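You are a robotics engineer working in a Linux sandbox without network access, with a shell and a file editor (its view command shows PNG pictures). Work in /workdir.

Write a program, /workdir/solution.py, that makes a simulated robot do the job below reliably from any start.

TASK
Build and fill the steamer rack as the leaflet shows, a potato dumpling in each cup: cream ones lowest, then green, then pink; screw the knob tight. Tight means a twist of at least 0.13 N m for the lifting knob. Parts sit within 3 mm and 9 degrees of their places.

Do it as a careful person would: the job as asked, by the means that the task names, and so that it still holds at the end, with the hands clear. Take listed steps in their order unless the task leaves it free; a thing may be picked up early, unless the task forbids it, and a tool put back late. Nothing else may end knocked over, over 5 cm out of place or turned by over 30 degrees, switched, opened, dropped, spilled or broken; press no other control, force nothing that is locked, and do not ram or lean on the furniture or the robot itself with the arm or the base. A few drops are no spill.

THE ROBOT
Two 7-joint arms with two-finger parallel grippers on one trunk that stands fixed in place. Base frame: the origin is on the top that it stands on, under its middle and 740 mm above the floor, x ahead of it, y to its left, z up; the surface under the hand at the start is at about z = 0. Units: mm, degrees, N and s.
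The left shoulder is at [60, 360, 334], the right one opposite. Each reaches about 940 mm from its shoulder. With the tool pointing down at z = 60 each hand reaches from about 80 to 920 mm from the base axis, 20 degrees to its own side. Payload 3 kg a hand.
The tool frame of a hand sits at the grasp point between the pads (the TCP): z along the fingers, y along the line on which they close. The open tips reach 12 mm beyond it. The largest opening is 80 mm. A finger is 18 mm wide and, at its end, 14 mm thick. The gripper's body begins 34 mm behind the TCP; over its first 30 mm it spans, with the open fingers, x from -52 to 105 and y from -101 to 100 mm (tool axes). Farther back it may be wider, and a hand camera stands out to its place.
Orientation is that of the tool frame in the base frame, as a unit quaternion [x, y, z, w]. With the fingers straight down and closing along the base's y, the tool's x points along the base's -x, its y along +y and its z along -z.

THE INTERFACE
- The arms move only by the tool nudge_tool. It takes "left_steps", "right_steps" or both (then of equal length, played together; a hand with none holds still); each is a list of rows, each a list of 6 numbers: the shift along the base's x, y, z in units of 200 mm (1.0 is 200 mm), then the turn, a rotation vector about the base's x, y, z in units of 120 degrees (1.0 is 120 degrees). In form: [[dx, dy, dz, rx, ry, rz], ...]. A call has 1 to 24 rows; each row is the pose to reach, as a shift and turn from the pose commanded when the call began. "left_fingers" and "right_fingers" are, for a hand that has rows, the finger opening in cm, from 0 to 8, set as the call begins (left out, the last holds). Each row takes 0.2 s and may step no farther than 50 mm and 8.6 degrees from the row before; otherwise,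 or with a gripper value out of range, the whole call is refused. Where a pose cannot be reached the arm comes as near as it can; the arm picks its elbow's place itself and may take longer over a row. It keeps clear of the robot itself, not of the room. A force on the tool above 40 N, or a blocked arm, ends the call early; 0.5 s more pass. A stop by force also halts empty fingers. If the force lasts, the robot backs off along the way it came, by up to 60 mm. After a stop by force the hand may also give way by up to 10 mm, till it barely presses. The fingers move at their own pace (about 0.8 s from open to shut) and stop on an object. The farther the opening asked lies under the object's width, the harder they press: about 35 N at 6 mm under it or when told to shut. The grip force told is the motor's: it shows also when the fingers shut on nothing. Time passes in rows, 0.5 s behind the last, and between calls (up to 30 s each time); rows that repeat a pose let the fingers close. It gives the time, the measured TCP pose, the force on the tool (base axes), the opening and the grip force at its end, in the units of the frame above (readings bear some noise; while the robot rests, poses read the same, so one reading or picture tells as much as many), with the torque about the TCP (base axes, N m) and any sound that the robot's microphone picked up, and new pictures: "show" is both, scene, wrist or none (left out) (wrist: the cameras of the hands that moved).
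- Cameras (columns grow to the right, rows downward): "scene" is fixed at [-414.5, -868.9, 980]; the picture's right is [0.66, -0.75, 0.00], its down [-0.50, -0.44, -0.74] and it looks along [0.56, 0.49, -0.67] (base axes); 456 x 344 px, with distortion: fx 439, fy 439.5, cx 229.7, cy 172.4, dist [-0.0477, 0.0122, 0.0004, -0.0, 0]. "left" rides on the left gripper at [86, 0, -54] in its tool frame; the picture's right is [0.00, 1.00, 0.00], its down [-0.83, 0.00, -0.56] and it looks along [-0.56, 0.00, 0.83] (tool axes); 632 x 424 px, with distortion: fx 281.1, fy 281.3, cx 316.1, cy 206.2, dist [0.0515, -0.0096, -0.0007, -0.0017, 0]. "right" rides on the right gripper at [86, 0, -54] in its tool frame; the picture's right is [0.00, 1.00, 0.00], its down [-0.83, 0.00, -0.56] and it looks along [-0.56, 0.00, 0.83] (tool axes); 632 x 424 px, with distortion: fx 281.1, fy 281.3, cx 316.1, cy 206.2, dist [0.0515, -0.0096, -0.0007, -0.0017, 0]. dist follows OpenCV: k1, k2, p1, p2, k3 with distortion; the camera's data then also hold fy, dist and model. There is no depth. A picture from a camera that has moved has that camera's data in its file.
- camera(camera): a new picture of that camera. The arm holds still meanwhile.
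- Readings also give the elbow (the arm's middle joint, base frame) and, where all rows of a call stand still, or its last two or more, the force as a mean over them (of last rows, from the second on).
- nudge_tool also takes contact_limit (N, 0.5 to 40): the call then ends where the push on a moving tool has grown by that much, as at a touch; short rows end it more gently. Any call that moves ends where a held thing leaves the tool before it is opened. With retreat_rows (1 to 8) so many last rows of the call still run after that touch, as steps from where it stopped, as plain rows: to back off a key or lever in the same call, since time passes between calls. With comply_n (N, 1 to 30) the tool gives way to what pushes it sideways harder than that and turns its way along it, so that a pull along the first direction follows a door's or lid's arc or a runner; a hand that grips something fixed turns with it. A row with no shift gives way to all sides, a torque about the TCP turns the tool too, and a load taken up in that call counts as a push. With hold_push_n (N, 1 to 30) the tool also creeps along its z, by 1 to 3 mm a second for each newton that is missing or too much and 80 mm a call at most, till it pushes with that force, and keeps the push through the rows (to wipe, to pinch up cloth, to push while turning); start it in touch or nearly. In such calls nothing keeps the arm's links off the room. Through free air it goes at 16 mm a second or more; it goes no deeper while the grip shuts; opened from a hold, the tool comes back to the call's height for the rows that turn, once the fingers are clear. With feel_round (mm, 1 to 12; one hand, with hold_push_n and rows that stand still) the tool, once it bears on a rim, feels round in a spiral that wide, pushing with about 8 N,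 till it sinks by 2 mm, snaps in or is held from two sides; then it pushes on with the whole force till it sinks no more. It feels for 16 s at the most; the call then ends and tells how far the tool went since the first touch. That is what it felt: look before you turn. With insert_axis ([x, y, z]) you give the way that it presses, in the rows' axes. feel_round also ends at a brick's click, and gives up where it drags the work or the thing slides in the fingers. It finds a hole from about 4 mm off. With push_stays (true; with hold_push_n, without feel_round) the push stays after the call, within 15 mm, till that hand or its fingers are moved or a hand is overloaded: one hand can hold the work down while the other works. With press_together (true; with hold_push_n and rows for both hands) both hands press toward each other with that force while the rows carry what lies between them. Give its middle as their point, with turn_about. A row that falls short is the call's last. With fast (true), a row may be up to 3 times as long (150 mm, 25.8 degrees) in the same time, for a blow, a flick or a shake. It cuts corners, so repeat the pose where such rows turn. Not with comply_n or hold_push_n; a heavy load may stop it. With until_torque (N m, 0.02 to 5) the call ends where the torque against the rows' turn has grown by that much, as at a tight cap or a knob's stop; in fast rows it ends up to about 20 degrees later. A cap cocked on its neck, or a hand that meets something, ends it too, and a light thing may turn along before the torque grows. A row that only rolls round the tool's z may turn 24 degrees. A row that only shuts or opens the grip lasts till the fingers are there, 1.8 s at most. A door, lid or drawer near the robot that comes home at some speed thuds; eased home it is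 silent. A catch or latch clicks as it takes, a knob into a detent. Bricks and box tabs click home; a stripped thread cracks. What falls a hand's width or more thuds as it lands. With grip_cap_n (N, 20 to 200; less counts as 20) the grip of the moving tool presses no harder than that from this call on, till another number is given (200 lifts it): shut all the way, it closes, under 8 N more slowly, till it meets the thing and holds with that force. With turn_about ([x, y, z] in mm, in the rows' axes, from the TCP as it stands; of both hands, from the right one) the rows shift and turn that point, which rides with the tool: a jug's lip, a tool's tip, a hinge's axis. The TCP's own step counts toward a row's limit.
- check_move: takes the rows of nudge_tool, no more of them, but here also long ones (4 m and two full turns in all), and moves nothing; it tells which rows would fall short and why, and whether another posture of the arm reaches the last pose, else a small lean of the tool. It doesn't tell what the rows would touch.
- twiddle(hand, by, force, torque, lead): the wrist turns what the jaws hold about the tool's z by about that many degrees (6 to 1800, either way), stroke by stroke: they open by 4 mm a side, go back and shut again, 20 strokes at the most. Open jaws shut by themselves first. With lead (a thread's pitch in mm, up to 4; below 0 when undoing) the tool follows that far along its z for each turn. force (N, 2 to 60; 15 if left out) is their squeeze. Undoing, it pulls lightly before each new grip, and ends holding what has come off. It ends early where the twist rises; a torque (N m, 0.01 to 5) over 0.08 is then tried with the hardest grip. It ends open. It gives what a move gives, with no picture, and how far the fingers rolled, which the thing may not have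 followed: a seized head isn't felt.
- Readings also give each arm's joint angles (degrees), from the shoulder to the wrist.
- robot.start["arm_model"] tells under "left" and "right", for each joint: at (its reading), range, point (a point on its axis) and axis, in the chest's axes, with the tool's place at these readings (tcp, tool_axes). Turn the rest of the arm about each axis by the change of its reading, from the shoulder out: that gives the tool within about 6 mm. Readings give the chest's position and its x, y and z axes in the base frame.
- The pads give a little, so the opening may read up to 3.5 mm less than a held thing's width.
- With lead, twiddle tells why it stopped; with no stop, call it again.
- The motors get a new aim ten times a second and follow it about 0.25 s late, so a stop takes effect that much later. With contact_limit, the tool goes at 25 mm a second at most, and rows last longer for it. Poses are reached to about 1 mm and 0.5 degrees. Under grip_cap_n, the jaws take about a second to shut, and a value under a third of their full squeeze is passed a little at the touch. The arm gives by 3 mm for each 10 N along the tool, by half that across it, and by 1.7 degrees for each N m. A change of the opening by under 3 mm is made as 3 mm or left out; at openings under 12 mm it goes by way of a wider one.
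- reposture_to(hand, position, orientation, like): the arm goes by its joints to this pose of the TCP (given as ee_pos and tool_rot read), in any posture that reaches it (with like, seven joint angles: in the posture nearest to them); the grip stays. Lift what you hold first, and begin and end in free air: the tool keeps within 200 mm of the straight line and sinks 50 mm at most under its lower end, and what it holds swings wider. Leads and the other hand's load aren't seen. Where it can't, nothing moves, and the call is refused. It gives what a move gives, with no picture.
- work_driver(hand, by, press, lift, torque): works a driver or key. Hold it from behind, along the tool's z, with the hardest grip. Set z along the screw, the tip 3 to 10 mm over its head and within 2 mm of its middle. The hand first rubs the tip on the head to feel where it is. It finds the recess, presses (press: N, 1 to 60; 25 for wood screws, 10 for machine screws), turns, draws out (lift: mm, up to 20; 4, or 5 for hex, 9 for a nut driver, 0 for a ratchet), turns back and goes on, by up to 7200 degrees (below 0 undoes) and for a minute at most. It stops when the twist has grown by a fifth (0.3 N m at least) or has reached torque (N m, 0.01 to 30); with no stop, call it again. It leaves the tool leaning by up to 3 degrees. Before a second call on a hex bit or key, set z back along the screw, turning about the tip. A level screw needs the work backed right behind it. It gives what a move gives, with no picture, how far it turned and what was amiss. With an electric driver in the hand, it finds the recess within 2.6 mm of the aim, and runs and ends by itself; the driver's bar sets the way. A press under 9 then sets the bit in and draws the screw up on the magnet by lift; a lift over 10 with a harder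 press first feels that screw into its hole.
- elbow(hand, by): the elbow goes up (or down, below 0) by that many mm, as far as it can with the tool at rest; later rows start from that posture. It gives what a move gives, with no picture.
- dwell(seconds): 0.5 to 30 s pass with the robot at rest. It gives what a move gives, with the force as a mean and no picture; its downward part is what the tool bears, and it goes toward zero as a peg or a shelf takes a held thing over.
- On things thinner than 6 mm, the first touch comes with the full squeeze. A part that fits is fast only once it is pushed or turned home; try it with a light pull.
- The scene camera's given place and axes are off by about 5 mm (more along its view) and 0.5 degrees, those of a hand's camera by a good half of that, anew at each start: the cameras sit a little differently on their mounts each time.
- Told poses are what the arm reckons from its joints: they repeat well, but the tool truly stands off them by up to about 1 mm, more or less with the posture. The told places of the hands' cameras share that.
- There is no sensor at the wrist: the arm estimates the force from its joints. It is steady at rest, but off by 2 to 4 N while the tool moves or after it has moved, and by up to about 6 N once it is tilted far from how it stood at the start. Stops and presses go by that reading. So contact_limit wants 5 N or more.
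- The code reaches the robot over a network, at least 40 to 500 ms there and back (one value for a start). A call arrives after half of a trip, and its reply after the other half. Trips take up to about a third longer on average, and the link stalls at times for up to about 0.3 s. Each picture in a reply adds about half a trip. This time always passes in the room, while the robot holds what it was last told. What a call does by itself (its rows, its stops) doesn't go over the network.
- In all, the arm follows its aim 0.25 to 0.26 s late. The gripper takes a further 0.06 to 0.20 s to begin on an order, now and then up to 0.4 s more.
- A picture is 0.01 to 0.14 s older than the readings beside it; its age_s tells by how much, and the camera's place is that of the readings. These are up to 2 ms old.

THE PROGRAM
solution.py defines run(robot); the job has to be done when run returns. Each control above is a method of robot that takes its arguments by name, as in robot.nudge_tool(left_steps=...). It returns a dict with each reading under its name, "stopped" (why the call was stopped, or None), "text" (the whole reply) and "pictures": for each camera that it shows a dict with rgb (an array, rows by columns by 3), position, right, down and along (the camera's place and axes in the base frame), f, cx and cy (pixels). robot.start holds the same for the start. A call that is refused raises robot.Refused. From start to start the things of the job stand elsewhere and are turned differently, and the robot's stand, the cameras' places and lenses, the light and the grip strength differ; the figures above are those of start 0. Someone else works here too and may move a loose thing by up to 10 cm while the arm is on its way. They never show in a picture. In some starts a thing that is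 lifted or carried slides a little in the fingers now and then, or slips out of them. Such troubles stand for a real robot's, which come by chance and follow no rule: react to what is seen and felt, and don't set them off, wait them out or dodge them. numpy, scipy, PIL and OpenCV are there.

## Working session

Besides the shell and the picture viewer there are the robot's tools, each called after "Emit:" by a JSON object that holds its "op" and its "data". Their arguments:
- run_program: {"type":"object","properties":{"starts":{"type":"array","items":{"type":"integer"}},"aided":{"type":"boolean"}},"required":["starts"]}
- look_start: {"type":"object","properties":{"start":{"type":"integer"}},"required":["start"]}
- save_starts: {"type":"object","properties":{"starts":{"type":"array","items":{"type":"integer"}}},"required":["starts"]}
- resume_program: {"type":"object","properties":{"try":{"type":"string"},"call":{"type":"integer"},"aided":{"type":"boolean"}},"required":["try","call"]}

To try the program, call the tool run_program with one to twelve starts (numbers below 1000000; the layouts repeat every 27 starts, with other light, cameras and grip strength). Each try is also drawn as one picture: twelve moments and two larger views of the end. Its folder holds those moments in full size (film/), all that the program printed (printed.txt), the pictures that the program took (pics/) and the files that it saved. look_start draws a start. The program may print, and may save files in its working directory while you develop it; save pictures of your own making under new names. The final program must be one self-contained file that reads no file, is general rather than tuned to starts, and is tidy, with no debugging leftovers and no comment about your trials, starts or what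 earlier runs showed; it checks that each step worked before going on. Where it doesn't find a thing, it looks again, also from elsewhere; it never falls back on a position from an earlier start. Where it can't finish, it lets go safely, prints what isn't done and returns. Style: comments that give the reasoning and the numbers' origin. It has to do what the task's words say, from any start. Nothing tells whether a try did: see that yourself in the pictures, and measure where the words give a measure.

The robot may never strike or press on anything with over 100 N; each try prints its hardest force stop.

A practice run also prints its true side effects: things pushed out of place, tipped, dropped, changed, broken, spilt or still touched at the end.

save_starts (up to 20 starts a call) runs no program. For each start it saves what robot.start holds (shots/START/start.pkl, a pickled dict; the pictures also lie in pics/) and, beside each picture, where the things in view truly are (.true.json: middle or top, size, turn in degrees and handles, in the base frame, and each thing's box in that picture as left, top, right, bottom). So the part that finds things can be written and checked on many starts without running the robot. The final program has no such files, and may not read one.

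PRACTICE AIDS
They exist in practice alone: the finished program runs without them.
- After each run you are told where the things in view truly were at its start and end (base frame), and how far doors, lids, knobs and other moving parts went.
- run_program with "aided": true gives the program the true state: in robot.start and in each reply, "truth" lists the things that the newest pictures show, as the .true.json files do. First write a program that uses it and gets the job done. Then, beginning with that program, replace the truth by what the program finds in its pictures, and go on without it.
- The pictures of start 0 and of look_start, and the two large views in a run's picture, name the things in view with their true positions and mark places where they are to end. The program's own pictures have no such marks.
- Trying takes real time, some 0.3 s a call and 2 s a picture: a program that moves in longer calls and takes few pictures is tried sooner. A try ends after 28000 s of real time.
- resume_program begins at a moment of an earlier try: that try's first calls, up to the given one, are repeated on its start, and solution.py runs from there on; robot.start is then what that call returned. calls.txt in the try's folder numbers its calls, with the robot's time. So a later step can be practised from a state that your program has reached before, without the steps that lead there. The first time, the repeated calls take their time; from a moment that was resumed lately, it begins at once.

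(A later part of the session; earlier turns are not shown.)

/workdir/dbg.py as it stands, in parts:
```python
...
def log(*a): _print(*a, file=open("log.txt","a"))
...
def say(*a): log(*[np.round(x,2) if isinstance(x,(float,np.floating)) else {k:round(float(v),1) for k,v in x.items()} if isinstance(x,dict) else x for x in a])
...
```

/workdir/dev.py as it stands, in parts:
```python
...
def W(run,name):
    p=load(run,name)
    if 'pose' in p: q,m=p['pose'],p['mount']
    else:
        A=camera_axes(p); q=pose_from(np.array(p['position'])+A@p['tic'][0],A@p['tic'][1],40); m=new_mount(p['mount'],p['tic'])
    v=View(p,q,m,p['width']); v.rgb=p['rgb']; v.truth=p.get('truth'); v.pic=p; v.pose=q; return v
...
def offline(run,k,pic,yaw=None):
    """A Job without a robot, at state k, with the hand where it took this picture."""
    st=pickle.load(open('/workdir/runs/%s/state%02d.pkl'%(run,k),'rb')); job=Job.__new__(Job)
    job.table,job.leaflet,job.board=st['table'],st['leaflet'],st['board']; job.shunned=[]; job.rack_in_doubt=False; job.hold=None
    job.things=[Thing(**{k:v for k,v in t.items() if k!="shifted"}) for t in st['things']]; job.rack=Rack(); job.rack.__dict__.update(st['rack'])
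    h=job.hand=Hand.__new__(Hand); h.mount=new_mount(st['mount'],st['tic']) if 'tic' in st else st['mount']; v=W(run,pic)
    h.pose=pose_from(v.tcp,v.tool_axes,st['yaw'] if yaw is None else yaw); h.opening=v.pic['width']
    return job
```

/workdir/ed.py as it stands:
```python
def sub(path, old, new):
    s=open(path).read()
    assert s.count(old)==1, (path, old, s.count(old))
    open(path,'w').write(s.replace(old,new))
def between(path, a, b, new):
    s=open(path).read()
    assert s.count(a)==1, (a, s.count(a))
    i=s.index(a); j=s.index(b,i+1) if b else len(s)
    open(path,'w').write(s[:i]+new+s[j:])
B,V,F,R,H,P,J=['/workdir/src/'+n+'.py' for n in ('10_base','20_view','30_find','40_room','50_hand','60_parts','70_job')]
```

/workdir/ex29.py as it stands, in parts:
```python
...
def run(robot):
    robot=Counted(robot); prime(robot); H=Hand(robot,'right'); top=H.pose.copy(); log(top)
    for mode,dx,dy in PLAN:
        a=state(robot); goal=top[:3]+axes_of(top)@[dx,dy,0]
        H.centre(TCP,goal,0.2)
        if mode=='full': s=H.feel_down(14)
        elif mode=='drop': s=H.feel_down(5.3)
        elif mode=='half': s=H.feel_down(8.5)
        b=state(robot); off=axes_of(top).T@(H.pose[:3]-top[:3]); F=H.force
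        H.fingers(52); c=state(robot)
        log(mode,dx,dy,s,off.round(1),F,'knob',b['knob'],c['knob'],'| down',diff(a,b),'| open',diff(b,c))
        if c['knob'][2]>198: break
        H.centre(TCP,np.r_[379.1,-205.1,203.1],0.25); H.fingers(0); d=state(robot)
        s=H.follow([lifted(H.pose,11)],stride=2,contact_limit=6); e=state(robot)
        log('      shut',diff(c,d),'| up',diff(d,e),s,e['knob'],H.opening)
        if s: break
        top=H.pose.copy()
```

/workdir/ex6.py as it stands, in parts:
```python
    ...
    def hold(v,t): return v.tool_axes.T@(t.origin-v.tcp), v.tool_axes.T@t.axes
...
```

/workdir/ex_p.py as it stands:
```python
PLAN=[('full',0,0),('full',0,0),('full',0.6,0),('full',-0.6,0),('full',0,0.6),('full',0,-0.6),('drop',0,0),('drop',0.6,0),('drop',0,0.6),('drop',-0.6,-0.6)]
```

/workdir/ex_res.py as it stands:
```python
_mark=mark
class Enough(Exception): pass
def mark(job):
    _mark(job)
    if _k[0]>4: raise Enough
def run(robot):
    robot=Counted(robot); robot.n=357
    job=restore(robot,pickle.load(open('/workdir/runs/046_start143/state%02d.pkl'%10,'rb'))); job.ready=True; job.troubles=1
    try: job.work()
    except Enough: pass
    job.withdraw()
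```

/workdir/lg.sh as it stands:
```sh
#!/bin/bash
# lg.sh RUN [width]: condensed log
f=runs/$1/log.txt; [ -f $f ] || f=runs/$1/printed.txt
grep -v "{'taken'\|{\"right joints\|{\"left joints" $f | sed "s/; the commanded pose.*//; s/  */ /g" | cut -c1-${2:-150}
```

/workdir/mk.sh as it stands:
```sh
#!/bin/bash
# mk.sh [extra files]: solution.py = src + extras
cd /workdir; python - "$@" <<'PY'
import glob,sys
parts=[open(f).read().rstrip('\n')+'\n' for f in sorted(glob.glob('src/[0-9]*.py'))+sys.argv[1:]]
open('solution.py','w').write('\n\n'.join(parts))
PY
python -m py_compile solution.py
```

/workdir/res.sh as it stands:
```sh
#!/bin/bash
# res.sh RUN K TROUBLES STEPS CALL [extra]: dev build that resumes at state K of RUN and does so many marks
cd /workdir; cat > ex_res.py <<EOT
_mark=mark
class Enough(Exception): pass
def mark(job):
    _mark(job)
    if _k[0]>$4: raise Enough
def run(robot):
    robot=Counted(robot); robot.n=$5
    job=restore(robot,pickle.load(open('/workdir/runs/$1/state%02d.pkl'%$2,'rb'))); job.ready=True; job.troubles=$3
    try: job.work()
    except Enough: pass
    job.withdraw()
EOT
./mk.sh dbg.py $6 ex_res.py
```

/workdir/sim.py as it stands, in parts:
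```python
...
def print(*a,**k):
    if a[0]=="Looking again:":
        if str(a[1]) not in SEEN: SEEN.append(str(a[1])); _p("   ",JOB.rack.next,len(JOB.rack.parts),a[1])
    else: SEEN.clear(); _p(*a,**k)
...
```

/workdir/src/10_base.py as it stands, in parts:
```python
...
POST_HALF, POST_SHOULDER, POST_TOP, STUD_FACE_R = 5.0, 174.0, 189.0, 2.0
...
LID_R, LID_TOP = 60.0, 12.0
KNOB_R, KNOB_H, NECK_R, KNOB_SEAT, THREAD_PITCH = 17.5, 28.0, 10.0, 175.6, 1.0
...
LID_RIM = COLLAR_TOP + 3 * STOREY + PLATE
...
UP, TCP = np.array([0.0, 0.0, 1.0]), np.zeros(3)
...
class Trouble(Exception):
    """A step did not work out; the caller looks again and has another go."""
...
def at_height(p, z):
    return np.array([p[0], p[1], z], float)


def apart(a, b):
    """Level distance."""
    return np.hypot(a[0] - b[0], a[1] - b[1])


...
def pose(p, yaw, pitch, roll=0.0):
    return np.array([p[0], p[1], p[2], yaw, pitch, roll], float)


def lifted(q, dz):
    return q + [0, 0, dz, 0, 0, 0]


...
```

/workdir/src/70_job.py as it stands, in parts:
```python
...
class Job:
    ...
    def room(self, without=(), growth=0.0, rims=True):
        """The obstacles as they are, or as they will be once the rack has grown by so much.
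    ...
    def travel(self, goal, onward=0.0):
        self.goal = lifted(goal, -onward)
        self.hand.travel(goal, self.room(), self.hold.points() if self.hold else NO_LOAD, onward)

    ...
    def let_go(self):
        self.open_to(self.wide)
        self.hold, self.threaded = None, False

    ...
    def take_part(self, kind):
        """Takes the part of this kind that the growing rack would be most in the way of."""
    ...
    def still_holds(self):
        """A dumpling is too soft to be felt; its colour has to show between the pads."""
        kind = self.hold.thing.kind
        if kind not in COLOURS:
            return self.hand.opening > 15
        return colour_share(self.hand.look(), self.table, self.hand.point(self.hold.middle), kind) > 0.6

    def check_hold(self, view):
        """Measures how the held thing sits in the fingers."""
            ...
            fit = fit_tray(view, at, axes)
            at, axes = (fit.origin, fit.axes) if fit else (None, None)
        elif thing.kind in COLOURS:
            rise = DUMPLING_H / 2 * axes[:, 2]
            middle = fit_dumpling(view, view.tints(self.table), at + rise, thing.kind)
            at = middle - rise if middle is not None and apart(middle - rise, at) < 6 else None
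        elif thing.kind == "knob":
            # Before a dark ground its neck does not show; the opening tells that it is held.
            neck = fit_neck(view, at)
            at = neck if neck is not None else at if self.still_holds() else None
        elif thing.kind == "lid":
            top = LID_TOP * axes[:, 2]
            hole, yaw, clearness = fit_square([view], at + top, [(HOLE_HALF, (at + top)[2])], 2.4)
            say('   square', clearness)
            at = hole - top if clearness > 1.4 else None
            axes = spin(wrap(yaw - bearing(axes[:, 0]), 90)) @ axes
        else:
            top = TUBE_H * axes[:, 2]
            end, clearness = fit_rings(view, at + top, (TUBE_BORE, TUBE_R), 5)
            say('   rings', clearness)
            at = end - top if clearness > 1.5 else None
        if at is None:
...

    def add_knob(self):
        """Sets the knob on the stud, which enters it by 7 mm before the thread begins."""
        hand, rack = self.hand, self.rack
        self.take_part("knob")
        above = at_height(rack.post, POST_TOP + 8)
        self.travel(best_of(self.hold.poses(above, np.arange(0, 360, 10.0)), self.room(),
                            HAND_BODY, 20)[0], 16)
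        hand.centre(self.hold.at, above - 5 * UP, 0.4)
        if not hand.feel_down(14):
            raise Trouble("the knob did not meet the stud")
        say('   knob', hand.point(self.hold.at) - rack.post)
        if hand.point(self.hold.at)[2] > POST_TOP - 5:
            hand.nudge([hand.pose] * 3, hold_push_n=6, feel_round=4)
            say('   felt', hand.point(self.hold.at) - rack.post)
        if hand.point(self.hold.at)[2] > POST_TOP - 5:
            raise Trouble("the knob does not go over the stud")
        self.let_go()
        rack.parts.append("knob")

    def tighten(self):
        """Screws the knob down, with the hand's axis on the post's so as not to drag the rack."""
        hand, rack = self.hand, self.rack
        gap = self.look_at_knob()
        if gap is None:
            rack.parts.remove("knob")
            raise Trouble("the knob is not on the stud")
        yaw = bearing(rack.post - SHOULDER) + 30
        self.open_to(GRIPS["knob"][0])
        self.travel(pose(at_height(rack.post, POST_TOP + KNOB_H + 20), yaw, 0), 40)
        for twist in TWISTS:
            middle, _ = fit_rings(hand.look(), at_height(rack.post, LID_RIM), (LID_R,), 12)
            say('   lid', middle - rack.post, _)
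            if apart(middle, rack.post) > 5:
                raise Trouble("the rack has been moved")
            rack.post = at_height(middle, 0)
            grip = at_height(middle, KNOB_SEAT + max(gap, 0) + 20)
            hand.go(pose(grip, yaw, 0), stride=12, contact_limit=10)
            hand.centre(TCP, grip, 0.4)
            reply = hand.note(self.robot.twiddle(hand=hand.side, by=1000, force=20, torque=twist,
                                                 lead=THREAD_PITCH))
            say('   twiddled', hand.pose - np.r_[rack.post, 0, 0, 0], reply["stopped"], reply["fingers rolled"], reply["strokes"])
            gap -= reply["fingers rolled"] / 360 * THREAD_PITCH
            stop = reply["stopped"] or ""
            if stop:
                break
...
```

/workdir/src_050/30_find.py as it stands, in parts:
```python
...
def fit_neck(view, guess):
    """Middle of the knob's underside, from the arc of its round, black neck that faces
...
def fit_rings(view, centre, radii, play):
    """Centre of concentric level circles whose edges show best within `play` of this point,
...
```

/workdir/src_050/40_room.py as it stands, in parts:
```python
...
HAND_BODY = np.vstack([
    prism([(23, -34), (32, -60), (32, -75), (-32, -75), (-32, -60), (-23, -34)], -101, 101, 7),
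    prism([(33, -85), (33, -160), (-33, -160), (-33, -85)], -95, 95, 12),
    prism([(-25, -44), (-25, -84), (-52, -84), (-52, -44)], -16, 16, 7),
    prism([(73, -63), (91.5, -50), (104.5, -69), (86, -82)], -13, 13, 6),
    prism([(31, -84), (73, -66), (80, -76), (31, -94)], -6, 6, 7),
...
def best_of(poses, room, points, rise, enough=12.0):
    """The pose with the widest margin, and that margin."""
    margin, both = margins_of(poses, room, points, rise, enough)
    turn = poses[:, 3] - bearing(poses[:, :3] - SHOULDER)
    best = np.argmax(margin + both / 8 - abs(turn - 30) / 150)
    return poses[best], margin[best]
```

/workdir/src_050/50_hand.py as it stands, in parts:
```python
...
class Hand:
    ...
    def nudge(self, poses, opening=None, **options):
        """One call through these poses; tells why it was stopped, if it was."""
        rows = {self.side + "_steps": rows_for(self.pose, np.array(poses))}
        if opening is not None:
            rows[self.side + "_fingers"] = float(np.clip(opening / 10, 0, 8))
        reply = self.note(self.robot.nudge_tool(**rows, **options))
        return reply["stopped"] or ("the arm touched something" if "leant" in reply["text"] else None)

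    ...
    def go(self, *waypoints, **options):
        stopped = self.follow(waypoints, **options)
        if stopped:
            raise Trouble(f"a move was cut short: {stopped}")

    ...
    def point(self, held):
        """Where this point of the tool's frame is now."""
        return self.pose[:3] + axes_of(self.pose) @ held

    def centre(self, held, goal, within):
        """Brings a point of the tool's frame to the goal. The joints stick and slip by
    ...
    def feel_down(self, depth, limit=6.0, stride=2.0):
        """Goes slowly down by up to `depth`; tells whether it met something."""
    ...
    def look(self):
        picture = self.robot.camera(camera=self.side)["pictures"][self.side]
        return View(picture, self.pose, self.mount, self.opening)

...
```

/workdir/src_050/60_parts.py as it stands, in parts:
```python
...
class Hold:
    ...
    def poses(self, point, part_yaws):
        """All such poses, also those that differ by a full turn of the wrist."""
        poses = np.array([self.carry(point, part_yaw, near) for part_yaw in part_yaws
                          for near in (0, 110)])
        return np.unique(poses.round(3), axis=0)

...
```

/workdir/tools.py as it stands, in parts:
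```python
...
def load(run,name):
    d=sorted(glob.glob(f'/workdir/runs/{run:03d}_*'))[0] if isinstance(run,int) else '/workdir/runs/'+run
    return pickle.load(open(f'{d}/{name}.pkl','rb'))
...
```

Emit:
{"op": "resume_program", "data": {"try": "043_start111", "call": 801, "aided": true}}

```text
start 111: the program ran to its end; ended at 1216 s after 29 calls; force stops 0; side effects: steam knob is still touched; picture: runs/056_start111/film.png
truly, at the start (base frame, mm): steamer foot middle [379.0, -217.0, 94.0], turned -109.0 degrees; plain dumpling middle [255.0, -604.0, 25.0], turned -72.0 degrees; plain dumpling middle [392.0, -561.0, 25.0], turned -72.0 degrees; plain dumpling middle [324.0, -583.0, 25.0], turned -72.0 degrees; plain dumpling middle [214.0, -475.0, 25.0], turned -72.0 degrees; spinach dumpling middle [372.0, -496.0, 25.0], turned -72.0 degrees; spinach dumpling middle [330.0, -366.0, 25.0], turned -72.0 degrees; spinach dumpling middle [235.0, -540.0, 25.0], turned -72.0 degrees; spinach dumpling middle [303.0, -518.0, 25.0], turned -72.0 degrees; steamer tray middle [463.0, -27.0, 9.0], turned -95.0 degrees; beet dumpling middle [282.0, -453.0, 25.0], turned -72.0 degrees; beet dumpling middle [351.0, -431.0, 25.0], turned -72.0 degrees; beet dumpling middle [193.0, -410.0, 25.0], turned -72.0 degrees; beet dumpling middle [262.0, -388.0, 25.0], turned -72.0 degrees; steamer tray middle [243.0, 205.0, 9.0], turned -88.0 degrees; spacer tube middle [243.0, -264.0, 14.0], turned -109.0 degrees
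truly, at the end (base frame, mm): steamer foot middle [379.0, -205.0, 94.0], turned -65.0 degrees; plain dumpling middle [366.0, -254.0, 42.0], turned -114.0 degrees; steamer tray middle [379.0, -205.0, 79.0], turned -152.0 degrees; spinach dumpling middle [364.0, -250.0, 88.0], turned -98.0 degrees; steamer tray middle [379.0, -205.0, 33.0], turned -154.0 degrees; beet dumpling middle [363.0, -250.0, 134.0], turned -120.0 degrees; beet dumpling middle [421.0, -220.0, 134.0], turned -65.0 degrees; steamer tray middle [379.0, -206.0, 125.0], turned -64.0 degrees; drip cover middle [379.0, -205.0, 169.0], turned -154.0 degrees; lifting knob middle [379.0, -205.0, 196.0], turned 82.0 degrees; steamer leaflet middle [713.0, -262.0, 133.0], turned -91.0 degrees; dumpling board middle [293.0, -485.0, 5.0], turned -72.0 degrees
```

```bash
cd /workdir && sed 's/np.int64//g; s/  */ /g' runs/056_start111/log.txt | cut -c1-300
```

```text
[ 378.5 -205.1 214.4 59.33 0.17 -0.63]
full 0 0 True [ 0.1 -0.6 11.2] [0.1 1.1 1.6] knob [ 379. -205. 196. 0. 84.] [ 379. -205. 196. 0. 82.] | down (1, 3):[ 0 -1] | open (2, 3):[-1 0] (3, 3):[-1 0] (3, 0):[-2 1]
 shut | up stopped in row 3 (right hand): the force on the tool changed by as much as was asked; the commanded pose now lies on the row's line, as far along as the tool got [ 379. -205. 196. 0. 82.] 35.0
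```

```bash
cd /workdir && sed -i "s/        if c\['knob'\]\[2\]>198: break/        H.go(lifted(H.pose,40),stride=10); break/" ex29.py && echo "PLAN=[('full',0,0.7)]" > ex_p.py; ./mk.sh dbg.py ex_p.py ex29.py
```

```text
(no output)
```

Emit:
{"op": "resume_program", "data": {"try": "043_start111", "call": 801, "aided": true}}

```text
start 111: the program ran to its end; ended at 1213 s after 21 calls; force stops 0; side effects: none; picture: runs/057_start111/film.png
truly, at the start (base frame, mm): steamer foot middle [379.0, -217.0, 94.0], turned -109.0 degrees; plain dumpling middle [255.0, -604.0, 25.0], turned -72.0 degrees; plain dumpling middle [392.0, -561.0, 25.0], turned -72.0 degrees; plain dumpling middle [324.0, -583.0, 25.0], turned -72.0 degrees; plain dumpling middle [214.0, -475.0, 25.0], turned -72.0 degrees; spinach dumpling middle [372.0, -496.0, 25.0], turned -72.0 degrees; spinach dumpling middle [330.0, -366.0, 25.0], turned -72.0 degrees; spinach dumpling middle [235.0, -540.0, 25.0], turned -72.0 degrees; spinach dumpling middle [303.0, -518.0, 25.0], turned -72.0 degrees; steamer tray middle [463.0, -27.0, 9.0], turned -95.0 degrees; beet dumpling middle [282.0, -453.0, 25.0], turned -72.0 degrees; beet dumpling middle [351.0, -431.0, 25.0], turned -72.0 degrees; beet dumpling middle [193.0, -410.0, 25.0], turned -72.0 degrees; beet dumpling middle [262.0, -388.0, 25.0], turned -72.0 degrees; steamer tray middle [243.0, 205.0, 9.0], turned -88.0 degrees; spacer tube middle [243.0, -264.0, 14.0], turned -109.0 degrees
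truly, at the end (base frame, mm): steamer foot middle [379.0, -205.0, 94.0], turned -64.0 degrees; plain dumpling middle [366.0, -253.0, 42.0], turned -114.0 degrees; steamer tray middle [379.0, -205.0, 79.0], turned -152.0 degrees; spinach dumpling middle [364.0, -250.0, 88.0], turned -97.0 degrees; steamer tray middle [379.0, -205.0, 33.0], turned -154.0 degrees; beet dumpling middle [362.0, -249.0, 134.0], turned -120.0 degrees; steamer tray middle [379.0, -205.0, 125.0], turned -64.0 degrees; drip cover middle [379.0, -205.0, 169.0], turned -154.0 degrees; lifting knob middle [379.0, -205.0, 196.0], turned 82.0 degrees; steamer leaflet middle [713.0, -262.0, 133.0], turned -91.0 degrees; dumpling board middle [293.0, -485.0, 5.0], turned -72.0 degrees
```

```bash
cd /workdir && sed 's/np.int64//g; s/  */ /g' runs/057_start111/log.txt | cut -c1-300; echo "PLAN=[('drop',0,0)]" > ex_p.py; ./mk.sh dbg.py ex_p.py ex29.py
```

```text
[ 378.5 -205.1 214.4 59.33 0.17 -0.63]
full 0 0.7 True [-0.2 -0.5 11.4] [0.1 0.5 1. ] knob [ 379. -205. 196. 0. 84.] [ 379. -205. 196. 0. 82.] | down (1, 3):[ 0 -1] | open (1, 3):[0 1] (2, 3):[-1 0] (3, 3):[-2 1]
```

Emit:
{"op": "resume_program", "data": {"try": "043_start111", "call": 801, "aided": true}}

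```text
start 111: the program ran to its end; ended at 1204 s after 14 calls; force stops 0; side effects: none; picture: runs/058_start111/film.png
truly, at the start (base frame, mm): steamer foot middle [379.0, -217.0, 94.0], turned -109.0 degrees; plain dumpling middle [255.0, -604.0, 25.0], turned -72.0 degrees; plain dumpling middle [392.0, -561.0, 25.0], turned -72.0 degrees; plain dumpling middle [324.0, -583.0, 25.0], turned -72.0 degrees; plain dumpling middle [214.0, -475.0, 25.0], turned -72.0 degrees; spinach dumpling middle [372.0, -496.0, 25.0], turned -72.0 degrees; spinach dumpling middle [330.0, -366.0, 25.0], turned -72.0 degrees; spinach dumpling middle [235.0, -540.0, 25.0], turned -72.0 degrees; spinach dumpling middle [303.0, -518.0, 25.0], turned -72.0 degrees; steamer tray middle [463.0, -27.0, 9.0], turned -95.0 degrees; beet dumpling middle [282.0, -453.0, 25.0], turned -72.0 degrees; beet dumpling middle [351.0, -431.0, 25.0], turned -72.0 degrees; beet dumpling middle [193.0, -410.0, 25.0], turned -72.0 degrees; beet dumpling middle [262.0, -388.0, 25.0], turned -72.0 degrees; steamer tray middle [243.0, 205.0, 9.0], turned -88.0 degrees; spacer tube middle [243.0, -264.0, 14.0], turned -109.0 degrees
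truly, at the end (base frame, mm): steamer foot middle [379.0, -205.0, 94.0], turned -64.0 degrees; plain dumpling middle [366.0, -253.0, 42.0], turned -114.0 degrees; steamer tray middle [379.0, -205.0, 79.0], turned -152.0 degrees; spinach dumpling middle [365.0, -250.0, 88.0], turned -97.0 degrees; steamer tray middle [379.0, -205.0, 33.0], turned -154.0 degrees; beet dumpling middle [334.0, -189.0, 134.0], turned 48.0 degrees; beet dumpling middle [364.0, -250.0, 133.0], turned -120.0 degrees; beet dumpling middle [423.0, -221.0, 134.0], turned -65.0 degrees; steamer tray middle [379.0, -206.0, 125.0], turned -64.0 degrees; drip cover middle [379.0, -206.0, 169.0], turned -155.0 degrees; lifting knob middle [379.0, -205.0, 196.0], turned 84.0 degrees; steamer leaflet middle [713.0, -262.0, 133.0], turned -91.0 degrees; dumpling board middle [293.0, -485.0, 5.0], turned -72.0 degrees
```

```bash
cd /workdir && sed 's/np.int64//g; s/  */ /g' runs/058_start111/log.txt | cut -c1-300
```

```text
[ 378.5 -205.1 214.4 59.33 0.17 -0.63]
drop 0 0 False [ 0.4 -0.1 5.3] [-0.7 1. 0.3] knob [ 379. -206. 202. 1. 84.] [ 379. -205. 196. 0. 84.] | down | open 
```

```bash
cd /workdir && sed -i "s/feel_down(8.5)/feel_down(7.8)/" ex29.py; echo "PLAN=[('half',0,-0.6)]" > ex_p.py; ./mk.sh dbg.py ex_p.py ex29.py
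```

```text
(no output)
```

Emit:
{"op": "resume_program", "data": {"try": "043_start111", "call": 801, "aided": true}}

```text
start 111: the program ran to its end; ended at 1213 s after 22 calls; force stops 0; side effects: none; picture: runs/059_start111/film.png
truly, at the start (base frame, mm): steamer foot middle [379.0, -217.0, 94.0], turned -109.0 degrees; plain dumpling middle [255.0, -604.0, 25.0], turned -72.0 degrees; plain dumpling middle [392.0, -561.0, 25.0], turned -72.0 degrees; plain dumpling middle [324.0, -583.0, 25.0], turned -72.0 degrees; plain dumpling middle [214.0, -475.0, 25.0], turned -72.0 degrees; spinach dumpling middle [372.0, -496.0, 25.0], turned -72.0 degrees; spinach dumpling middle [330.0, -366.0, 25.0], turned -72.0 degrees; spinach dumpling middle [235.0, -540.0, 25.0], turned -72.0 degrees; spinach dumpling middle [303.0, -518.0, 25.0], turned -72.0 degrees; steamer tray middle [463.0, -27.0, 9.0], turned -95.0 degrees; beet dumpling middle [282.0, -453.0, 25.0], turned -72.0 degrees; beet dumpling middle [351.0, -431.0, 25.0], turned -72.0 degrees; beet dumpling middle [193.0, -410.0, 25.0], turned -72.0 degrees; beet dumpling middle [262.0, -388.0, 25.0], turned -72.0 degrees; steamer tray middle [243.0, 205.0, 9.0], turned -88.0 degrees; spacer tube middle [243.0, -264.0, 14.0], turned -109.0 degrees
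truly, at the end (base frame, mm): steamer foot middle [379.0, -205.0, 94.0], turned -64.0 degrees; plain dumpling middle [366.0, -254.0, 42.0], turned -114.0 degrees; steamer tray middle [379.0, -205.0, 79.0], turned -152.0 degrees; spinach dumpling middle [365.0, -250.0, 88.0], turned -97.0 degrees; steamer tray middle [379.0, -205.0, 33.0], turned -154.0 degrees; beet dumpling middle [334.0, -189.0, 134.0], turned 48.0 degrees; beet dumpling middle [364.0, -250.0, 133.0], turned -120.0 degrees; beet dumpling middle [423.0, -221.0, 134.0], turned -65.0 degrees; steamer tray middle [379.0, -206.0, 125.0], turned -64.0 degrees; drip cover middle [379.0, -205.0, 169.0], turned -154.0 degrees; lifting knob middle [379.0, -205.0, 196.0], turned 81.0 degrees; steamer leaflet middle [713.0, -262.0, 133.0], turned -91.0 degrees; dumpling board middle [293.0, -485.0, 5.0], turned -72.0 degrees
```

```bash
cd /workdir && sed 's/np.int64//g; s/  */ /g' runs/059_start111/log.txt | cut -c1-300; echo "PLAN=[('half',1.3,0)]" > ex_p.py; ./mk.sh dbg.py ex_p.py ex29.py
```

```text
[ 378.5 -205.1 214.4 59.33 0.17 -0.63]
half 0 -0.6 False [ 0.3 -0.4 7.1] [0.6 3.5 2.1] knob [ 379. -206. 200. 1. 84.] [ 379. -205. 196. 0. 81.] | down | open (1, 3):[ 0 -1]
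```

Emit:
{"op": "resume_program", "data": {"try": "043_start111", "call": 801, "aided": true}}

```text
start 111: the program ran to its end; ended at 1213 s after 22 calls; force stops 0; side effects: none; picture: runs/060_start111/film.png
truly, at the start (base frame, mm): steamer foot middle [379.0, -217.0, 94.0], turned -109.0 degrees; plain dumpling middle [255.0, -604.0, 25.0], turned -72.0 degrees; plain dumpling middle [392.0, -561.0, 25.0], turned -72.0 degrees; plain dumpling middle [324.0, -583.0, 25.0], turned -72.0 degrees; plain dumpling middle [214.0, -475.0, 25.0], turned -72.0 degrees; spinach dumpling middle [372.0, -496.0, 25.0], turned -72.0 degrees; spinach dumpling middle [330.0, -366.0, 25.0], turned -72.0 degrees; spinach dumpling middle [235.0, -540.0, 25.0], turned -72.0 degrees; spinach dumpling middle [303.0, -518.0, 25.0], turned -72.0 degrees; steamer tray middle [463.0, -27.0, 9.0], turned -95.0 degrees; beet dumpling middle [282.0, -453.0, 25.0], turned -72.0 degrees; beet dumpling middle [351.0, -431.0, 25.0], turned -72.0 degrees; beet dumpling middle [193.0, -410.0, 25.0], turned -72.0 degrees; beet dumpling middle [262.0, -388.0, 25.0], turned -72.0 degrees; steamer tray middle [243.0, 205.0, 9.0], turned -88.0 degrees; spacer tube middle [243.0, -264.0, 14.0], turned -109.0 degrees
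truly, at the end (base frame, mm): steamer foot middle [379.0, -205.0, 94.0], turned -64.0 degrees; plain dumpling middle [366.0, -253.0, 42.0], turned -114.0 degrees; steamer tray middle [379.0, -205.0, 79.0], turned -152.0 degrees; spinach dumpling middle [365.0, -250.0, 88.0], turned -97.0 degrees; steamer tray middle [379.0, -205.0, 33.0], turned -154.0 degrees; beet dumpling middle [334.0, -189.0, 134.0], turned 48.0 degrees; beet dumpling middle [364.0, -250.0, 133.0], turned -120.0 degrees; beet dumpling middle [423.0, -221.0, 134.0], turned -65.0 degrees; steamer tray middle [379.0, -206.0, 125.0], turned -64.0 degrees; drip cover middle [379.0, -206.0, 169.0], turned -155.0 degrees; lifting knob middle [379.0, -205.0, 196.0], turned 85.0 degrees; steamer leaflet middle [713.0, -262.0, 133.0], turned -91.0 degrees; dumpling board middle [293.0, -485.0, 5.0], turned -72.0 degrees
```

```bash
cd /workdir && sed 's/np.int64//g; s/  */ /g' runs/060_start111/log.txt | cut -c1-300; echo "PLAN=[('half',0,2.2)]" > ex_p.py; ./mk.sh dbg.py ex_p.py ex29.py
```

```text
[ 378.5 -205.1 214.4 59.33 0.17 -0.63]
half 1.3 0 False [ 0.4 -0.1 7.2] [0.6 3.6 1.8] knob [ 378. -206. 200. 1. 84.] [ 379. -205. 196. 0. 85.] | down | open 
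```

Emit:
{"op": "resume_program", "data": {"try": "043_start111", "call": 801, "aided": true}}

```text
start 111: the program ran to its end; ended at 1213 s after 22 calls; force stops 0; side effects: none; picture: runs/061_start111/film.png
truly, at the start (base frame, mm): steamer foot middle [379.0, -217.0, 94.0], turned -109.0 degrees; plain dumpling middle [255.0, -604.0, 25.0], turned -72.0 degrees; plain dumpling middle [392.0, -561.0, 25.0], turned -72.0 degrees; plain dumpling middle [324.0, -583.0, 25.0], turned -72.0 degrees; plain dumpling middle [214.0, -475.0, 25.0], turned -72.0 degrees; spinach dumpling middle [372.0, -496.0, 25.0], turned -72.0 degrees; spinach dumpling middle [330.0, -366.0, 25.0], turned -72.0 degrees; spinach dumpling middle [235.0, -540.0, 25.0], turned -72.0 degrees; spinach dumpling middle [303.0, -518.0, 25.0], turned -72.0 degrees; steamer tray middle [463.0, -27.0, 9.0], turned -95.0 degrees; beet dumpling middle [282.0, -453.0, 25.0], turned -72.0 degrees; beet dumpling middle [351.0, -431.0, 25.0], turned -72.0 degrees; beet dumpling middle [193.0, -410.0, 25.0], turned -72.0 degrees; beet dumpling middle [262.0, -388.0, 25.0], turned -72.0 degrees; steamer tray middle [243.0, 205.0, 9.0], turned -88.0 degrees; spacer tube middle [243.0, -264.0, 14.0], turned -109.0 degrees
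truly, at the end (base frame, mm): steamer foot middle [379.0, -205.0, 94.0], turned -64.0 degrees; plain dumpling middle [366.0, -254.0, 42.0], turned -114.0 degrees; steamer tray middle [379.0, -205.0, 79.0], turned -152.0 degrees; spinach dumpling middle [365.0, -250.0, 88.0], turned -97.0 degrees; steamer tray middle [379.0, -205.0, 33.0], turned -154.0 degrees; beet dumpling middle [334.0, -189.0, 134.0], turned 48.0 degrees; beet dumpling middle [364.0, -250.0, 133.0], turned -120.0 degrees; beet dumpling middle [423.0, -221.0, 134.0], turned -65.0 degrees; steamer tray middle [379.0, -206.0, 125.0], turned -64.0 degrees; drip cover middle [379.0, -205.0, 169.0], turned -154.0 degrees; steamer leaflet middle [713.0, -262.0, 133.0], turned -91.0 degrees; dumpling board middle [293.0, -485.0, 5.0], turned -72.0 degrees
```

```bash
cd /workdir && sed 's/np.int64//g; s/  */ /g' runs/061_start111/log.txt | cut -c1-300
```

```text
[ 378.5 -205.1 214.4 59.33 0.17 -0.63]
half 0 2.2 True [-0.5 2.2 4.6] [-0.4 1.3 1.2] knob [ 377. -204. 203. 1. 84.] [ 372. -200. 201. 15. 84.] | down | open 
 ! 22 nudge_tool 1213.1 {'heard': 'thud'}
```

```bash
cd /workdir && python - <<'E'
import glob,re,numpy as np
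for f in sorted(glob.glob('runs/04[2-6]*/log.txt')):
    kind=None;first=False
    for l in open(f):
        if l.startswith('#'): kind=l.split()[2]
        if l.strip().startswith('grip'): first=True
        if l.strip().startswith('in hand'):
            v=[float(x) for x in re.findall(r'-?\d+\.\d*',l)]
            if (np.linalg.norm(v[:3])>(2.6 if first else 1.5) or np.linalg.norm(v[3:])>5) and not (kind=='lid' and first): print(f[5:17],kind,first,v)
            first=False
E
grep -h "   knob \[\|felt" runs/04[2-6]*/log.txt | tr -s ' ' | tr '\n' ';' | cut -c1-1500
```

```text
042_start102 pink True [1.2, -2.43, 0.0, 0.0, 0.0, 0.0]
042_start104 cream False [0.62, -1.58, 0.0, 0.0, 0.0, 0.0]
042_start104 tube False [-0.04, -0.2, 1.55, 0.0, 0.0, 0.0]
042_start105 knob True [-4.64, 2.01, 0.0, 0.0, 0.0, 0.0]
042_start106 tray True [-1.85, 0.15, -5.12, 0.82, 0.08, 3.87]
042_start106 tube False [-0.15, -0.22, 1.84, 0.0, 0.0, 0.0]
042_start106 cream True [2.43, -1.02, 0.0, 0.0, 0.0, 0.0]
042_start106 cream True [-1.26, 2.67, -0.0, 0.0, 0.0, 0.0]
042_start106 tube False [-0.24, -0.09, 1.86, 0.0, 0.0, 0.0]
042_start96/ pink True [3.0, -0.72, 0.0, 0.0, 0.0, 0.0]
042_start97/ tube False [-0.27, -0.16, 2.19, 0.0, 0.0, 0.0]
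042_start98/ tube False [-0.15, -0.28, 1.85, 0.0, 0.0, 0.0]
042_start98/ tube True [1.13, -1.71, 3.2, 0.0, 0.0, 0.0]
042_start98/ tube False [0.1, -0.03, -3.31, 0.0, 0.0, 0.0]
042_start98/ knob True [3.35, -1.63, 0.0, 0.0, 0.0, 0.0]
042_start99/ tube False [0.19, 1.35, -3.04, 0.0, 0.0, 0.0]
043_start109 tube False [0.02, -0.28, 1.51, 0.0, 0.0, 0.0]
043_start109 tube False [-0.22, -0.16, 1.89, 0.0, 0.0, 0.0]
043_start109 tube False [-0.07, -0.26, 1.5, 0.0, 0.0, 0.0]
043_start109 pink True [3.32, -0.63, 0.0, 0.0, 0.0, 0.0]
043_start111 cream False [0.61, -1.99, 0.0, 0.0, 0.0, 0.0]
043_start111 tube False [0.12, 0.12, -3.76, 0.0, 0.0, 0.0]
043_start111 pink True [3.55, -1.75, 0.0, 0.0, 0.0, 0.0]
043_start112 tray False [-1.01, -0.61, -4.29, 0.25, -1.06, 3.81]
043_start112 lid False [-1.65, -0.45, 0.0, -0.0, 0.0, 2.66]
043_start115 tray False [-0.54, -0.13, -2.78, 0.32, -0.65, 0.67]
043_start119 tube False [-0.49, -0.38, 2.7, 0.0, 0.0, 0.0]
043_start119 tube False [-0.16, -0.52, 1.92, 0.0, 0.0, 0.0]
043_start122 tube False [0.29, 0.18, -1.53, 0.0, 0.0, 0.0]
043_start122 pink True [2.7, -0.36, 0.0, 0.0, 0.0, 0.0]
043_start124 tube False [-0.04, -0.33, 1.94, 0.0, 0.0, 0.0]
043_start124 tube False [0.07, 0.2, -1.58, 0.0, 0.0, 0.0]
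043_start127 tube False [-0.27, -0.34, 1.85, 0.0, 0.0, 0.0]
043_start127 tray False [-0.1, 0.04, -3.03, 0.05, 0.42, -0.03]
045_start111 tube False [0.06, -0.15, 1.82, 0.0, 0.0, 0.0]
045_start111 tube False [0.02, 0.3, -1.48, 0.0, 0.0, 0.0]
045_start115 tube False [-0.23, -0.3, 2.65, 0.0, 0.0, 0.0]
046_start140 tube False [-0.34, -0.54, 2.44, 0.0, 0.0, 0.0]
046_start141 tube False [-0.18, -0.5, 2.23, 0.0, 0.0, 0.0]
046_start143 tube False [-0.29, -0.37, 1.88, 0.0, 0.0, 0.0]
046_start143 tube False [0.12, 0.12, -2.89, 0.0, 0.0, 0.0]
046_start143 pink True [-2.43, -1.01, 0.0, 0.0, 0.0, 0.0]
046_start144 tube False [-0.19, -0.46, 1.94, 0.0, 0.0, 0.0]
046_start145 tube False [0.3, 1.38, -3.78, 0.0, 0.0, 0.0]
046_start145 tube False [-0.14, -0.35, 1.85, 0.0, 0.0, 0.0]
046_start147 tube False [-0.14, -0.16, 1.53, 0.0, 0.0, 0.0]
046_start147 tray False [-0.28, -0.25, -2.69, -0.26, -0.5, 0.88]
046_start148 tube False [-0.26, -0.28, 1.47, 0.0, 0.0, 0.0]
046_start150 tray False [0.33, 0.05, -1.68, -0.3, -0.45, 3.26]
046_start150 lid False [-1.8, -1.65, 0.0, -0.0, 0.0, -3.1]
046_start151 tube False [0.29, 0.17, -1.74, 0.0, 0.0, 0.0]
 knob [ 0.41 0.14 188.4 ]; felt [ -0.44 1.27 181.89]; knob [ 0.41 0.43 188.4 ]; felt [ -0.83 0.61 181.8 ]; knob [ -0.61 -0.22 182.2 ]; knob [ 0.31 -0.46 181.8 ]; knob [ 0.2 0.76 187.91]; felt [ -0.69 1.73 182.2 ]; knob [ -0.14 0.58 187.5 ]; felt [ -0.32 0.44 181.6 ]; knob [ 0.03 0.7 187.5 ]; felt [ -0.36 1.57 181.79]; knob [ 0.47 -0.03 188.1 ]; felt [ -0.81 1.23 181.6 ]; knob [ 1.06 -0.28 181.8 ]; knob [ 0.21 -0.3 182.1 ]; knob [ -0.07 -0.33 188.7 ]; felt [ -0.13 1.69 181.7 ]; knob [ 0.1 0.6 181.7]; knob [ 0.43 0.08 182. ]; knob [ 0.51 -0.01 187.7 ]; felt [ -0.89 0.37 182.2 ]; knob [ -0.19 0.2 181.7 ]; knob [ 0.5 0.45 181.6 ]; knob [ 0.25 0.26 182. ]; knob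 [ 0.67 0.32 181.9 ]; knob [ 0.18 0.36 182.3 ]; knob [ 0.41 0.21 188.7 ]; felt [ -0.02 -0.22 188.4 ]; knob [ 0.59 0.9 181.7 ]; knob [ -0.58 0.1 182.1 ]; knob [ 0.75 -0.15 181.6 ]; knob [ 0.13 0.41 181.9 ]; knob [ 0.57 0.07 181.8 ]; knob [ 0.19 -0.24 182.6 ]; knob [ 0.47 0.59 182.1 ]; knob [ -0.41 0.19 181.9 ]; knob [ 0.26 0.25 181.7 ]; knob [ 0.4 0.08 182. ]; knob [ 0.15 -0.19 182. ];
```

```bash
cd /workdir && python - <<'E'
exec(open('dev.py').read())
import re
for f in sorted(glob.glob('runs/04[2-6]*/log.txt')):
    run=f.split('/')[1]; L=open(f).read().split('\n')
    marks=[(i,l.split()) for i,l in enumerate(L) if l.startswith('# ') and len(l.split())>7]
    for (i,a),(j,b) in zip(marks,marks[1:]):
        if a[2]=='knob':
            seg=[l.strip() for l in L[i+1:j]]
            ih=[l for l in seg if l.startswith('in hand')]
            if not ih: continue
            v=W(run,'%03d'%int(b[6])); t=[t for t in v.truth if 'knob' in t['name']]
            d=np.array([float(x) for x in re.findall(r'-?\d+\.\d*',ih[-1])][:3])
            st=pickle.load(open('runs/%s/state%02d.pkl'%(run,int(b[1])),'rb'))
            print(run[:3],run[9:],'ih',(v.tool_axes.T@d)[:2],'true',(v.tool_axes.T@(np.array(t[0]['centre'])-v.tcp)).round(1) if t else None,t[0]['tilt'] if t else '','w',v.pic['width'],[re.sub(r'\s+',' ',l) for l in seg if l.startswith(('knob','felt'))])
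E
```

```text
042 101 ih [-0.96 -0.79] true None  w 35.0 ['knob [ 0.41 0.14 188.4 ]', 'felt [ -0.44 1.27 181.89]']
042 102 ih [ 0.58 -0.04] true None  w 34.6 ['knob [ 0.41 0.43 188.4 ]', 'felt [ -0.83 0.61 181.8 ]']
042 103 ih [0.92 0.69] true None  w 34.5 ['knob [ -0.61 -0.22 182.2 ]']
042 104 ih [1.68 0.42] true None  w 35.0 ['knob [ 0.31 -0.46 181.8 ]']
042 105 ih [-0.63  0.89] true None  w 34.6 ['knob [ 0.2 0.76 187.91]', 'felt [ -0.69 1.73 182.2 ]']
042 106 ih [0.48 0.11] true None  w 35.0 ['knob [ -0.14 0.58 187.5 ]', 'felt [ -0.32 0.44 181.6 ]']
042 93 ih [-1.19  0.34] true [-0.2 -0.4  6.5] 1 w 34.6 ['knob [ 0.03 0.7 187.5 ]', 'felt [ -0.36 1.57 181.79]']
042 94 ih [-0.3   0.46] true None  w 34.8 ['knob [ 0.47 -0.03 188.1 ]', 'felt [ -0.81 1.23 181.6 ]']
042 96 ih [ 0.72 -0.56] true None  w 34.7 ['knob [ 1.06 -0.28 181.8 ]']
042 98 ih [1.13 0.2 ] true None  w 34.7 ['knob [ 0.21 -0.3 182.1 ]']
042 99 ih [-0.84  0.34] true None  w 35.1 ['knob [ -0.07 -0.33 188.7 ]', 'felt [ -0.13 1.69 181.7 ]']
043 109 ih [-0.26  0.01] true None  w 34.7 ['knob [ 0.1 0.6 181.7]']
043 111 ih [-0.01 -0.06] true None  w 35.0 ['knob [ 0.43 0.08 182. ]']
043 112 ih [-0.93 -0.31] true None  w 35.1 []
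043 112 ih [-0.44  0.05] true None  w 34.8 ['knob [ 0.51 -0.01 187.7 ]', 'felt [ -0.89 0.37 182.2 ]']
043 119 ih [ 0.08 -0.47] true None  w 34.1 ['knob [ -0.19 0.2 181.7 ]']
043 122 ih [-0.78 -0.21] true None  w 34.6 ['knob [ 0.5 0.45 181.6 ]']
043 124 ih [ 0.08 -0.33] true None  w 35.0 ['knob [ 0.25 0.26 182. ]']
043 128 ih [-0.23  0.22] true None  w 35.1 ['knob [ 0.67 0.32 181.9 ]']
043 132 ih [-0.37 -0.07] true None  w 34.8 ['knob [ 0.18 0.36 182.3 ]']
043 134 ih [-1.22 -0.04] true None  w 35.0 ['knob [ 0.41 0.21 188.7 ]', 'felt [ -0.02 -0.22 188.4 ]']
043 134 ih [-1.53  0.25] true None  w 35.0 []
045 127 ih [-0.43 -0.22] true None  w 35.1 ['knob [ 0.59 0.9 181.7 ]']
046 140 ih [-0.29  0.32] true None  w 34.7 ['knob [ -0.58 0.1 182.1 ]']
046 141 ih [-0.63  0.35] true None  w 34.7 ['knob [ 0.75 -0.15 181.6 ]']
046 142 ih [-0.37  0.03] true None  w 35.0 ['knob [ 0.13 0.41 181.9 ]']
046 143 ih [-0.13  0.02] true None  w 34.9 ['knob [ 0.57 0.07 181.8 ]']
046 144 ih [-0.21 -0.13] true None  w 35.1 ['knob [ 0.19 -0.24 182.6 ]']
046 145 ih [-0.06  0.26] true None  w 35.0 ['knob [ 0.47 0.59 182.1 ]']
046 147 ih [-0.   -0.79] true None  w 34.6 ['knob [ -0.41 0.19 181.9 ]']
046 148 ih [-0.24 -0.9 ] true None  w 34.8 ['knob [ 0.26 0.25 181.7 ]']
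046 150 ih [-0.11 -0.15] true None  w 34.6 ['knob [ 0.4 0.08 182. ]']
046 151 ih [-0.09 -0.4 ] true None  w 34.6 ['knob [ 0.15 -0.19 182. ]']
```

```bash
cd /workdir && grep -h "^   lid" runs/04[2-6]*/log.txt | awk '$(NF-1)+0>100 || $(NF-2)+0>100 {print $NF}' | sort -n | head -5 | tr '\n' ' '; python - <<'E'
from ed import *
between(J,'''    def add_knob(self):''','''    def tighten(self):''','''    def find_lid(self, view):
        """The middle of the lid on the rack, which has to be where it was."""
        middle, clearness = fit_rings(view, at_height(self.rack.post, LID_RIM), (LID_R,), 12)
        say('   lid', middle - self.rack.post, clearness)
        if clearness < 1.3 or apart(middle, self.rack.post) > 5:
            raise Trouble("the rack has been moved")
        return at_height(middle, 0)

    def add_knob(self):
        """Sets the knob on the stud, which enters it by 7 mm before the thread begins.
        It is let go halfway, since from in the thread it would jolt the dumplings."""
        hand, top = self.hand, at_height(self.rack.post, POST_TOP)

        def entered():
            return POST_TOP - hand.point(self.hold.at)[2]

        self.take_part("knob")
        self.travel(best_of(self.hold.poses(top + 20 * UP, np.arange(0, 360, 10.0)), self.room(),
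                            HAND_BODY, 20)[0], 28)
        view = hand.look()
        self.check_hold(view)
        self.find_lid(view)
        hand.go(lifted(hand.pose, -14), stride=5, contact_limit=10)
        hand.centre(self.hold.at, top + 3 * UP, 0.4)
        hand.feel_down(4.3 - entered())
        say('   knob', hand.point(self.hold.at) - self.rack.post)
        if entered() < 2.5:
            hand.nudge([hand.pose] * 3, hold_push_n=6, feel_round=4)
            say('   felt', hand.point(self.hold.at) - self.rack.post)
        if entered() < 2.5:
            raise Trouble("the knob does not go over the stud")
        self.let_go()
        self.rack.parts.append("knob")

''')
between(J,'''            middle, _ = fit_rings(hand.look(), at_height(rack.post, LID_RIM)''','''            hand.go(pose(grip, yaw, 0)''','''            rack.post = self.find_lid(hand.look())
            grip = at_height(rack.post, KNOB_SEAT + max(gap, 0) + 20)
''')
sub(J,'''            neck = fit_neck(view, at)
            at = neck if neck is not None else at if self.still_holds() else None
''','''            neck = fit_neck(view, at)
            if neck is not None and apart(neck, at) > 2:
                # It has slid down, which makes it seem nearer.
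                neck = view.eye + (neck - view.eye) * apart(at, view.eye) / apart(neck, view.eye)
            at = neck if neck is not None else at if self.still_holds() else None
''')
E
./res.sh 043_start111 22 0 2 787
```

```text
1.61 1.63 1.64 1.65 1.66 
```

Emit:
{"op": "resume_program", "data": {"try": "043_start111", "call": 787, "aided": true}}

```text
start 111: the program ran to its end; ended at 1428 s after 62 calls; force stops 0; side effects: none; picture: runs/062_start111/film.png
truly, at the start (base frame, mm): steamer foot middle [379.0, -217.0, 94.0], turned -109.0 degrees; plain dumpling middle [255.0, -604.0, 25.0], turned -72.0 degrees; plain dumpling middle [392.0, -561.0, 25.0], turned -72.0 degrees; plain dumpling middle [324.0, -583.0, 25.0], turned -72.0 degrees; plain dumpling middle [214.0, -475.0, 25.0], turned -72.0 degrees; spinach dumpling middle [372.0, -496.0, 25.0], turned -72.0 degrees; spinach dumpling middle [330.0, -366.0, 25.0], turned -72.0 degrees; spinach dumpling middle [235.0, -540.0, 25.0], turned -72.0 degrees; spinach dumpling middle [303.0, -518.0, 25.0], turned -72.0 degrees; steamer tray middle [463.0, -27.0, 9.0], turned -95.0 degrees; beet dumpling middle [282.0, -453.0, 25.0], turned -72.0 degrees; beet dumpling middle [351.0, -431.0, 25.0], turned -72.0 degrees; beet dumpling middle [193.0, -410.0, 25.0], turned -72.0 degrees; beet dumpling middle [262.0, -388.0, 25.0], turned -72.0 degrees; steamer tray middle [243.0, 205.0, 9.0], turned -88.0 degrees; spacer tube middle [243.0, -264.0, 14.0], turned -109.0 degrees
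truly, at the end (base frame, mm): steamer foot middle [379.0, -205.0, 94.0], turned -64.0 degrees; plain dumpling middle [366.0, -253.0, 41.0], turned -114.0 degrees; steamer tray middle [379.0, -205.0, 79.0], turned -152.0 degrees; spinach dumpling middle [365.0, -250.0, 87.0], turned -97.0 degrees; steamer tray middle [379.0, -205.0, 33.0], turned -154.0 degrees; beet dumpling middle [334.0, -189.0, 133.0], turned 48.0 degrees; beet dumpling middle [364.0, -250.0, 133.0], turned -120.0 degrees; beet dumpling middle [423.0, -221.0, 133.0], turned -65.0 degrees; steamer tray middle [379.0, -206.0, 125.0], turned -64.0 degrees; drip cover middle [379.0, -205.0, 169.0], turned -155.0 degrees; lifting knob middle [379.0, -205.0, 190.0], turned -5.0 degrees; steamer leaflet middle [713.0, -262.0, 133.0], turned -91.0 degrees
```

```bash
cd /workdir && ./lg.sh 062_start111 170 | head -30; grep "^#" runs/043_start134/log.txt | tail -8;  ./lg.sh 043_start134 170 | tail -32
```

```text
# 0 knob call 789 pic 0 t 1177.3 cpu 1
 inspected knob [466.47 -19.67 13.07] [ 0.32 -0.43 -2.93] 0.0 3.01 001 002 003
 seen knob [466.75 -19.74 0. ] [ 0.28 -0.07 0. ] 0.0
 grip [466.75 -19.74 21. 70. 0. 0. ] [ 0.25 -0.36 0. ] 35.0 30.1
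 in hand [ 0.33 -0.2 0. ] [0. 0. 0.]
 in hand [-0. -0.05 0. ] [0. 0. 0.]
 lid [ 0.03 -0.61 164.52] 1.87
 knob [ -0.3 0.27 184.5 ]
# 1 twist call 818 pic 6 t 1219.8 cpu 5
 gap [4.6 4.97 5.34 5.62 5.88 4.98 5.36 6.4 6.96 7.39] 0.93
 lid [ -0.6 -0.6 165. ] 1.91
 twiddled [ 0.92 0.9 198.8 -44.92 -0.27 -0.85] None 1000.0 7
 lid [ 0.08 0.5 164.65] 1.8
 twiddled [ 0.64 0.6 196.3 -44.92 0.24 -0.27] None 1000.0 7
 lid [ 0.23 0.05 164.66] 1.78
 ! 842 twiddle 1407.3 {'stopped': 'the twist at the wrist rose to the torque asked for'}
 twiddled [ 0.81 0.55 195.1 54.67 -0.26 0. ] the twist at the wrist rose to the torque asked for 199.0 4
 ! 843 twiddle 1420.5 {'stopped': 'the twist at the wrist rose to the torque asked for'}
 last the twist at the wrist rose to the torque asked for 1.0 2
 gap [-2.46 -2.18 -1.92 -1.64 -1.41 -1.22 -0.96 -0.69 -0.5 -0.19] 0.96
# 34 knob call 1053 pic 239 t 1530.0 cpu 208
# 35 knob call 1053 pic 239 t 1530.0 cpu 208
# 36 knob call 1096 pic 253 t 1585.9 cpu 224
# 37 knob call 1096 pic 253 t 1585.9 cpu 224
# 38 knob call 1138 pic 267 t 1642.6 cpu 242
# 39 knob call 1138 pic 267 t 1642.6 cpu 242
# 40 knob call 1180 pic 281 t 1699.0 cpu 260
# 41 knob call 1180 pic 281 t 1699.0 cpu 260
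# 29 knob call 926 pic 197 t 1360.3 cpu 155
 post [ 0.4 -0.1 0. ] 1.37
 gap [4.6 4.81 9.97 9.85 9.71 9.94 9.81 5.27] -0.09
# 30 knob call 969 pic 211 t 1418.0 cpu 173
Looking again: no loose knob is in sight
# 31 knob call 969 pic 211 t 1418.0 cpu 173
 post [-0.1 0. 0. ] -0.57
 gap [2.65 1.12 0.76 9.71 5.05 9.87 9.85 9.84] -0.09
# 32 knob call 1011 pic 225 t 1474.7 cpu 191
Looking again: no loose knob is in sight
# 33 knob call 1011 pic 225 t 1474.7 cpu 191
 post [-0.2 -0.2 0. ] -0.34
 gap [ 9.84 3.82 2.84 2.73 2.93 4.85 4.53 11.41 11.35 11.47] -0.1
# 34 knob call 1053 pic 239 t 1530.0 cpu 208
Looking again: no loose knob is in sight
# 35 knob call 1053 pic 239 t 1530.0 cpu 208
 post [0.1 0.1 0. ] -0.93
 gap [ 3.59 3.31 1.06 1. 9.2 10. 3.58 3.03 9.69 4.21] -0.05
# 36 knob call 1096 pic 253 t 1585.9 cpu 224
Looking again: no loose knob is in sight
# 37 knob call 1096 pic 253 t 1585.9 cpu 224
 post [0.1 0.1 0. ] 1.32
 gap [ 2.36 -0.52 9.5 10.24 10.22 5.24 11.79 3.96] -0.11
# 38 knob call 1138 pic 267 t 1642.6 cpu 242
Looking again: no loose knob is in sight
# 39 knob call 1138 pic 267 t 1642.6 cpu 242
 post [0.1 0. 0. ] -0.82
 gap [ 2.4 4.6 4.44 4.11 3.47 3.97 11.34 5.47 5.36 10.24] -0.07
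# 40 knob call 1180 pic 281 t 1699.0 cpu 260
Looking again: no loose knob is in sight
# 41 knob call 1180 pic 281 t 1699.0 cpu 260
Not done: the leaflet's steps from the knob on.
```

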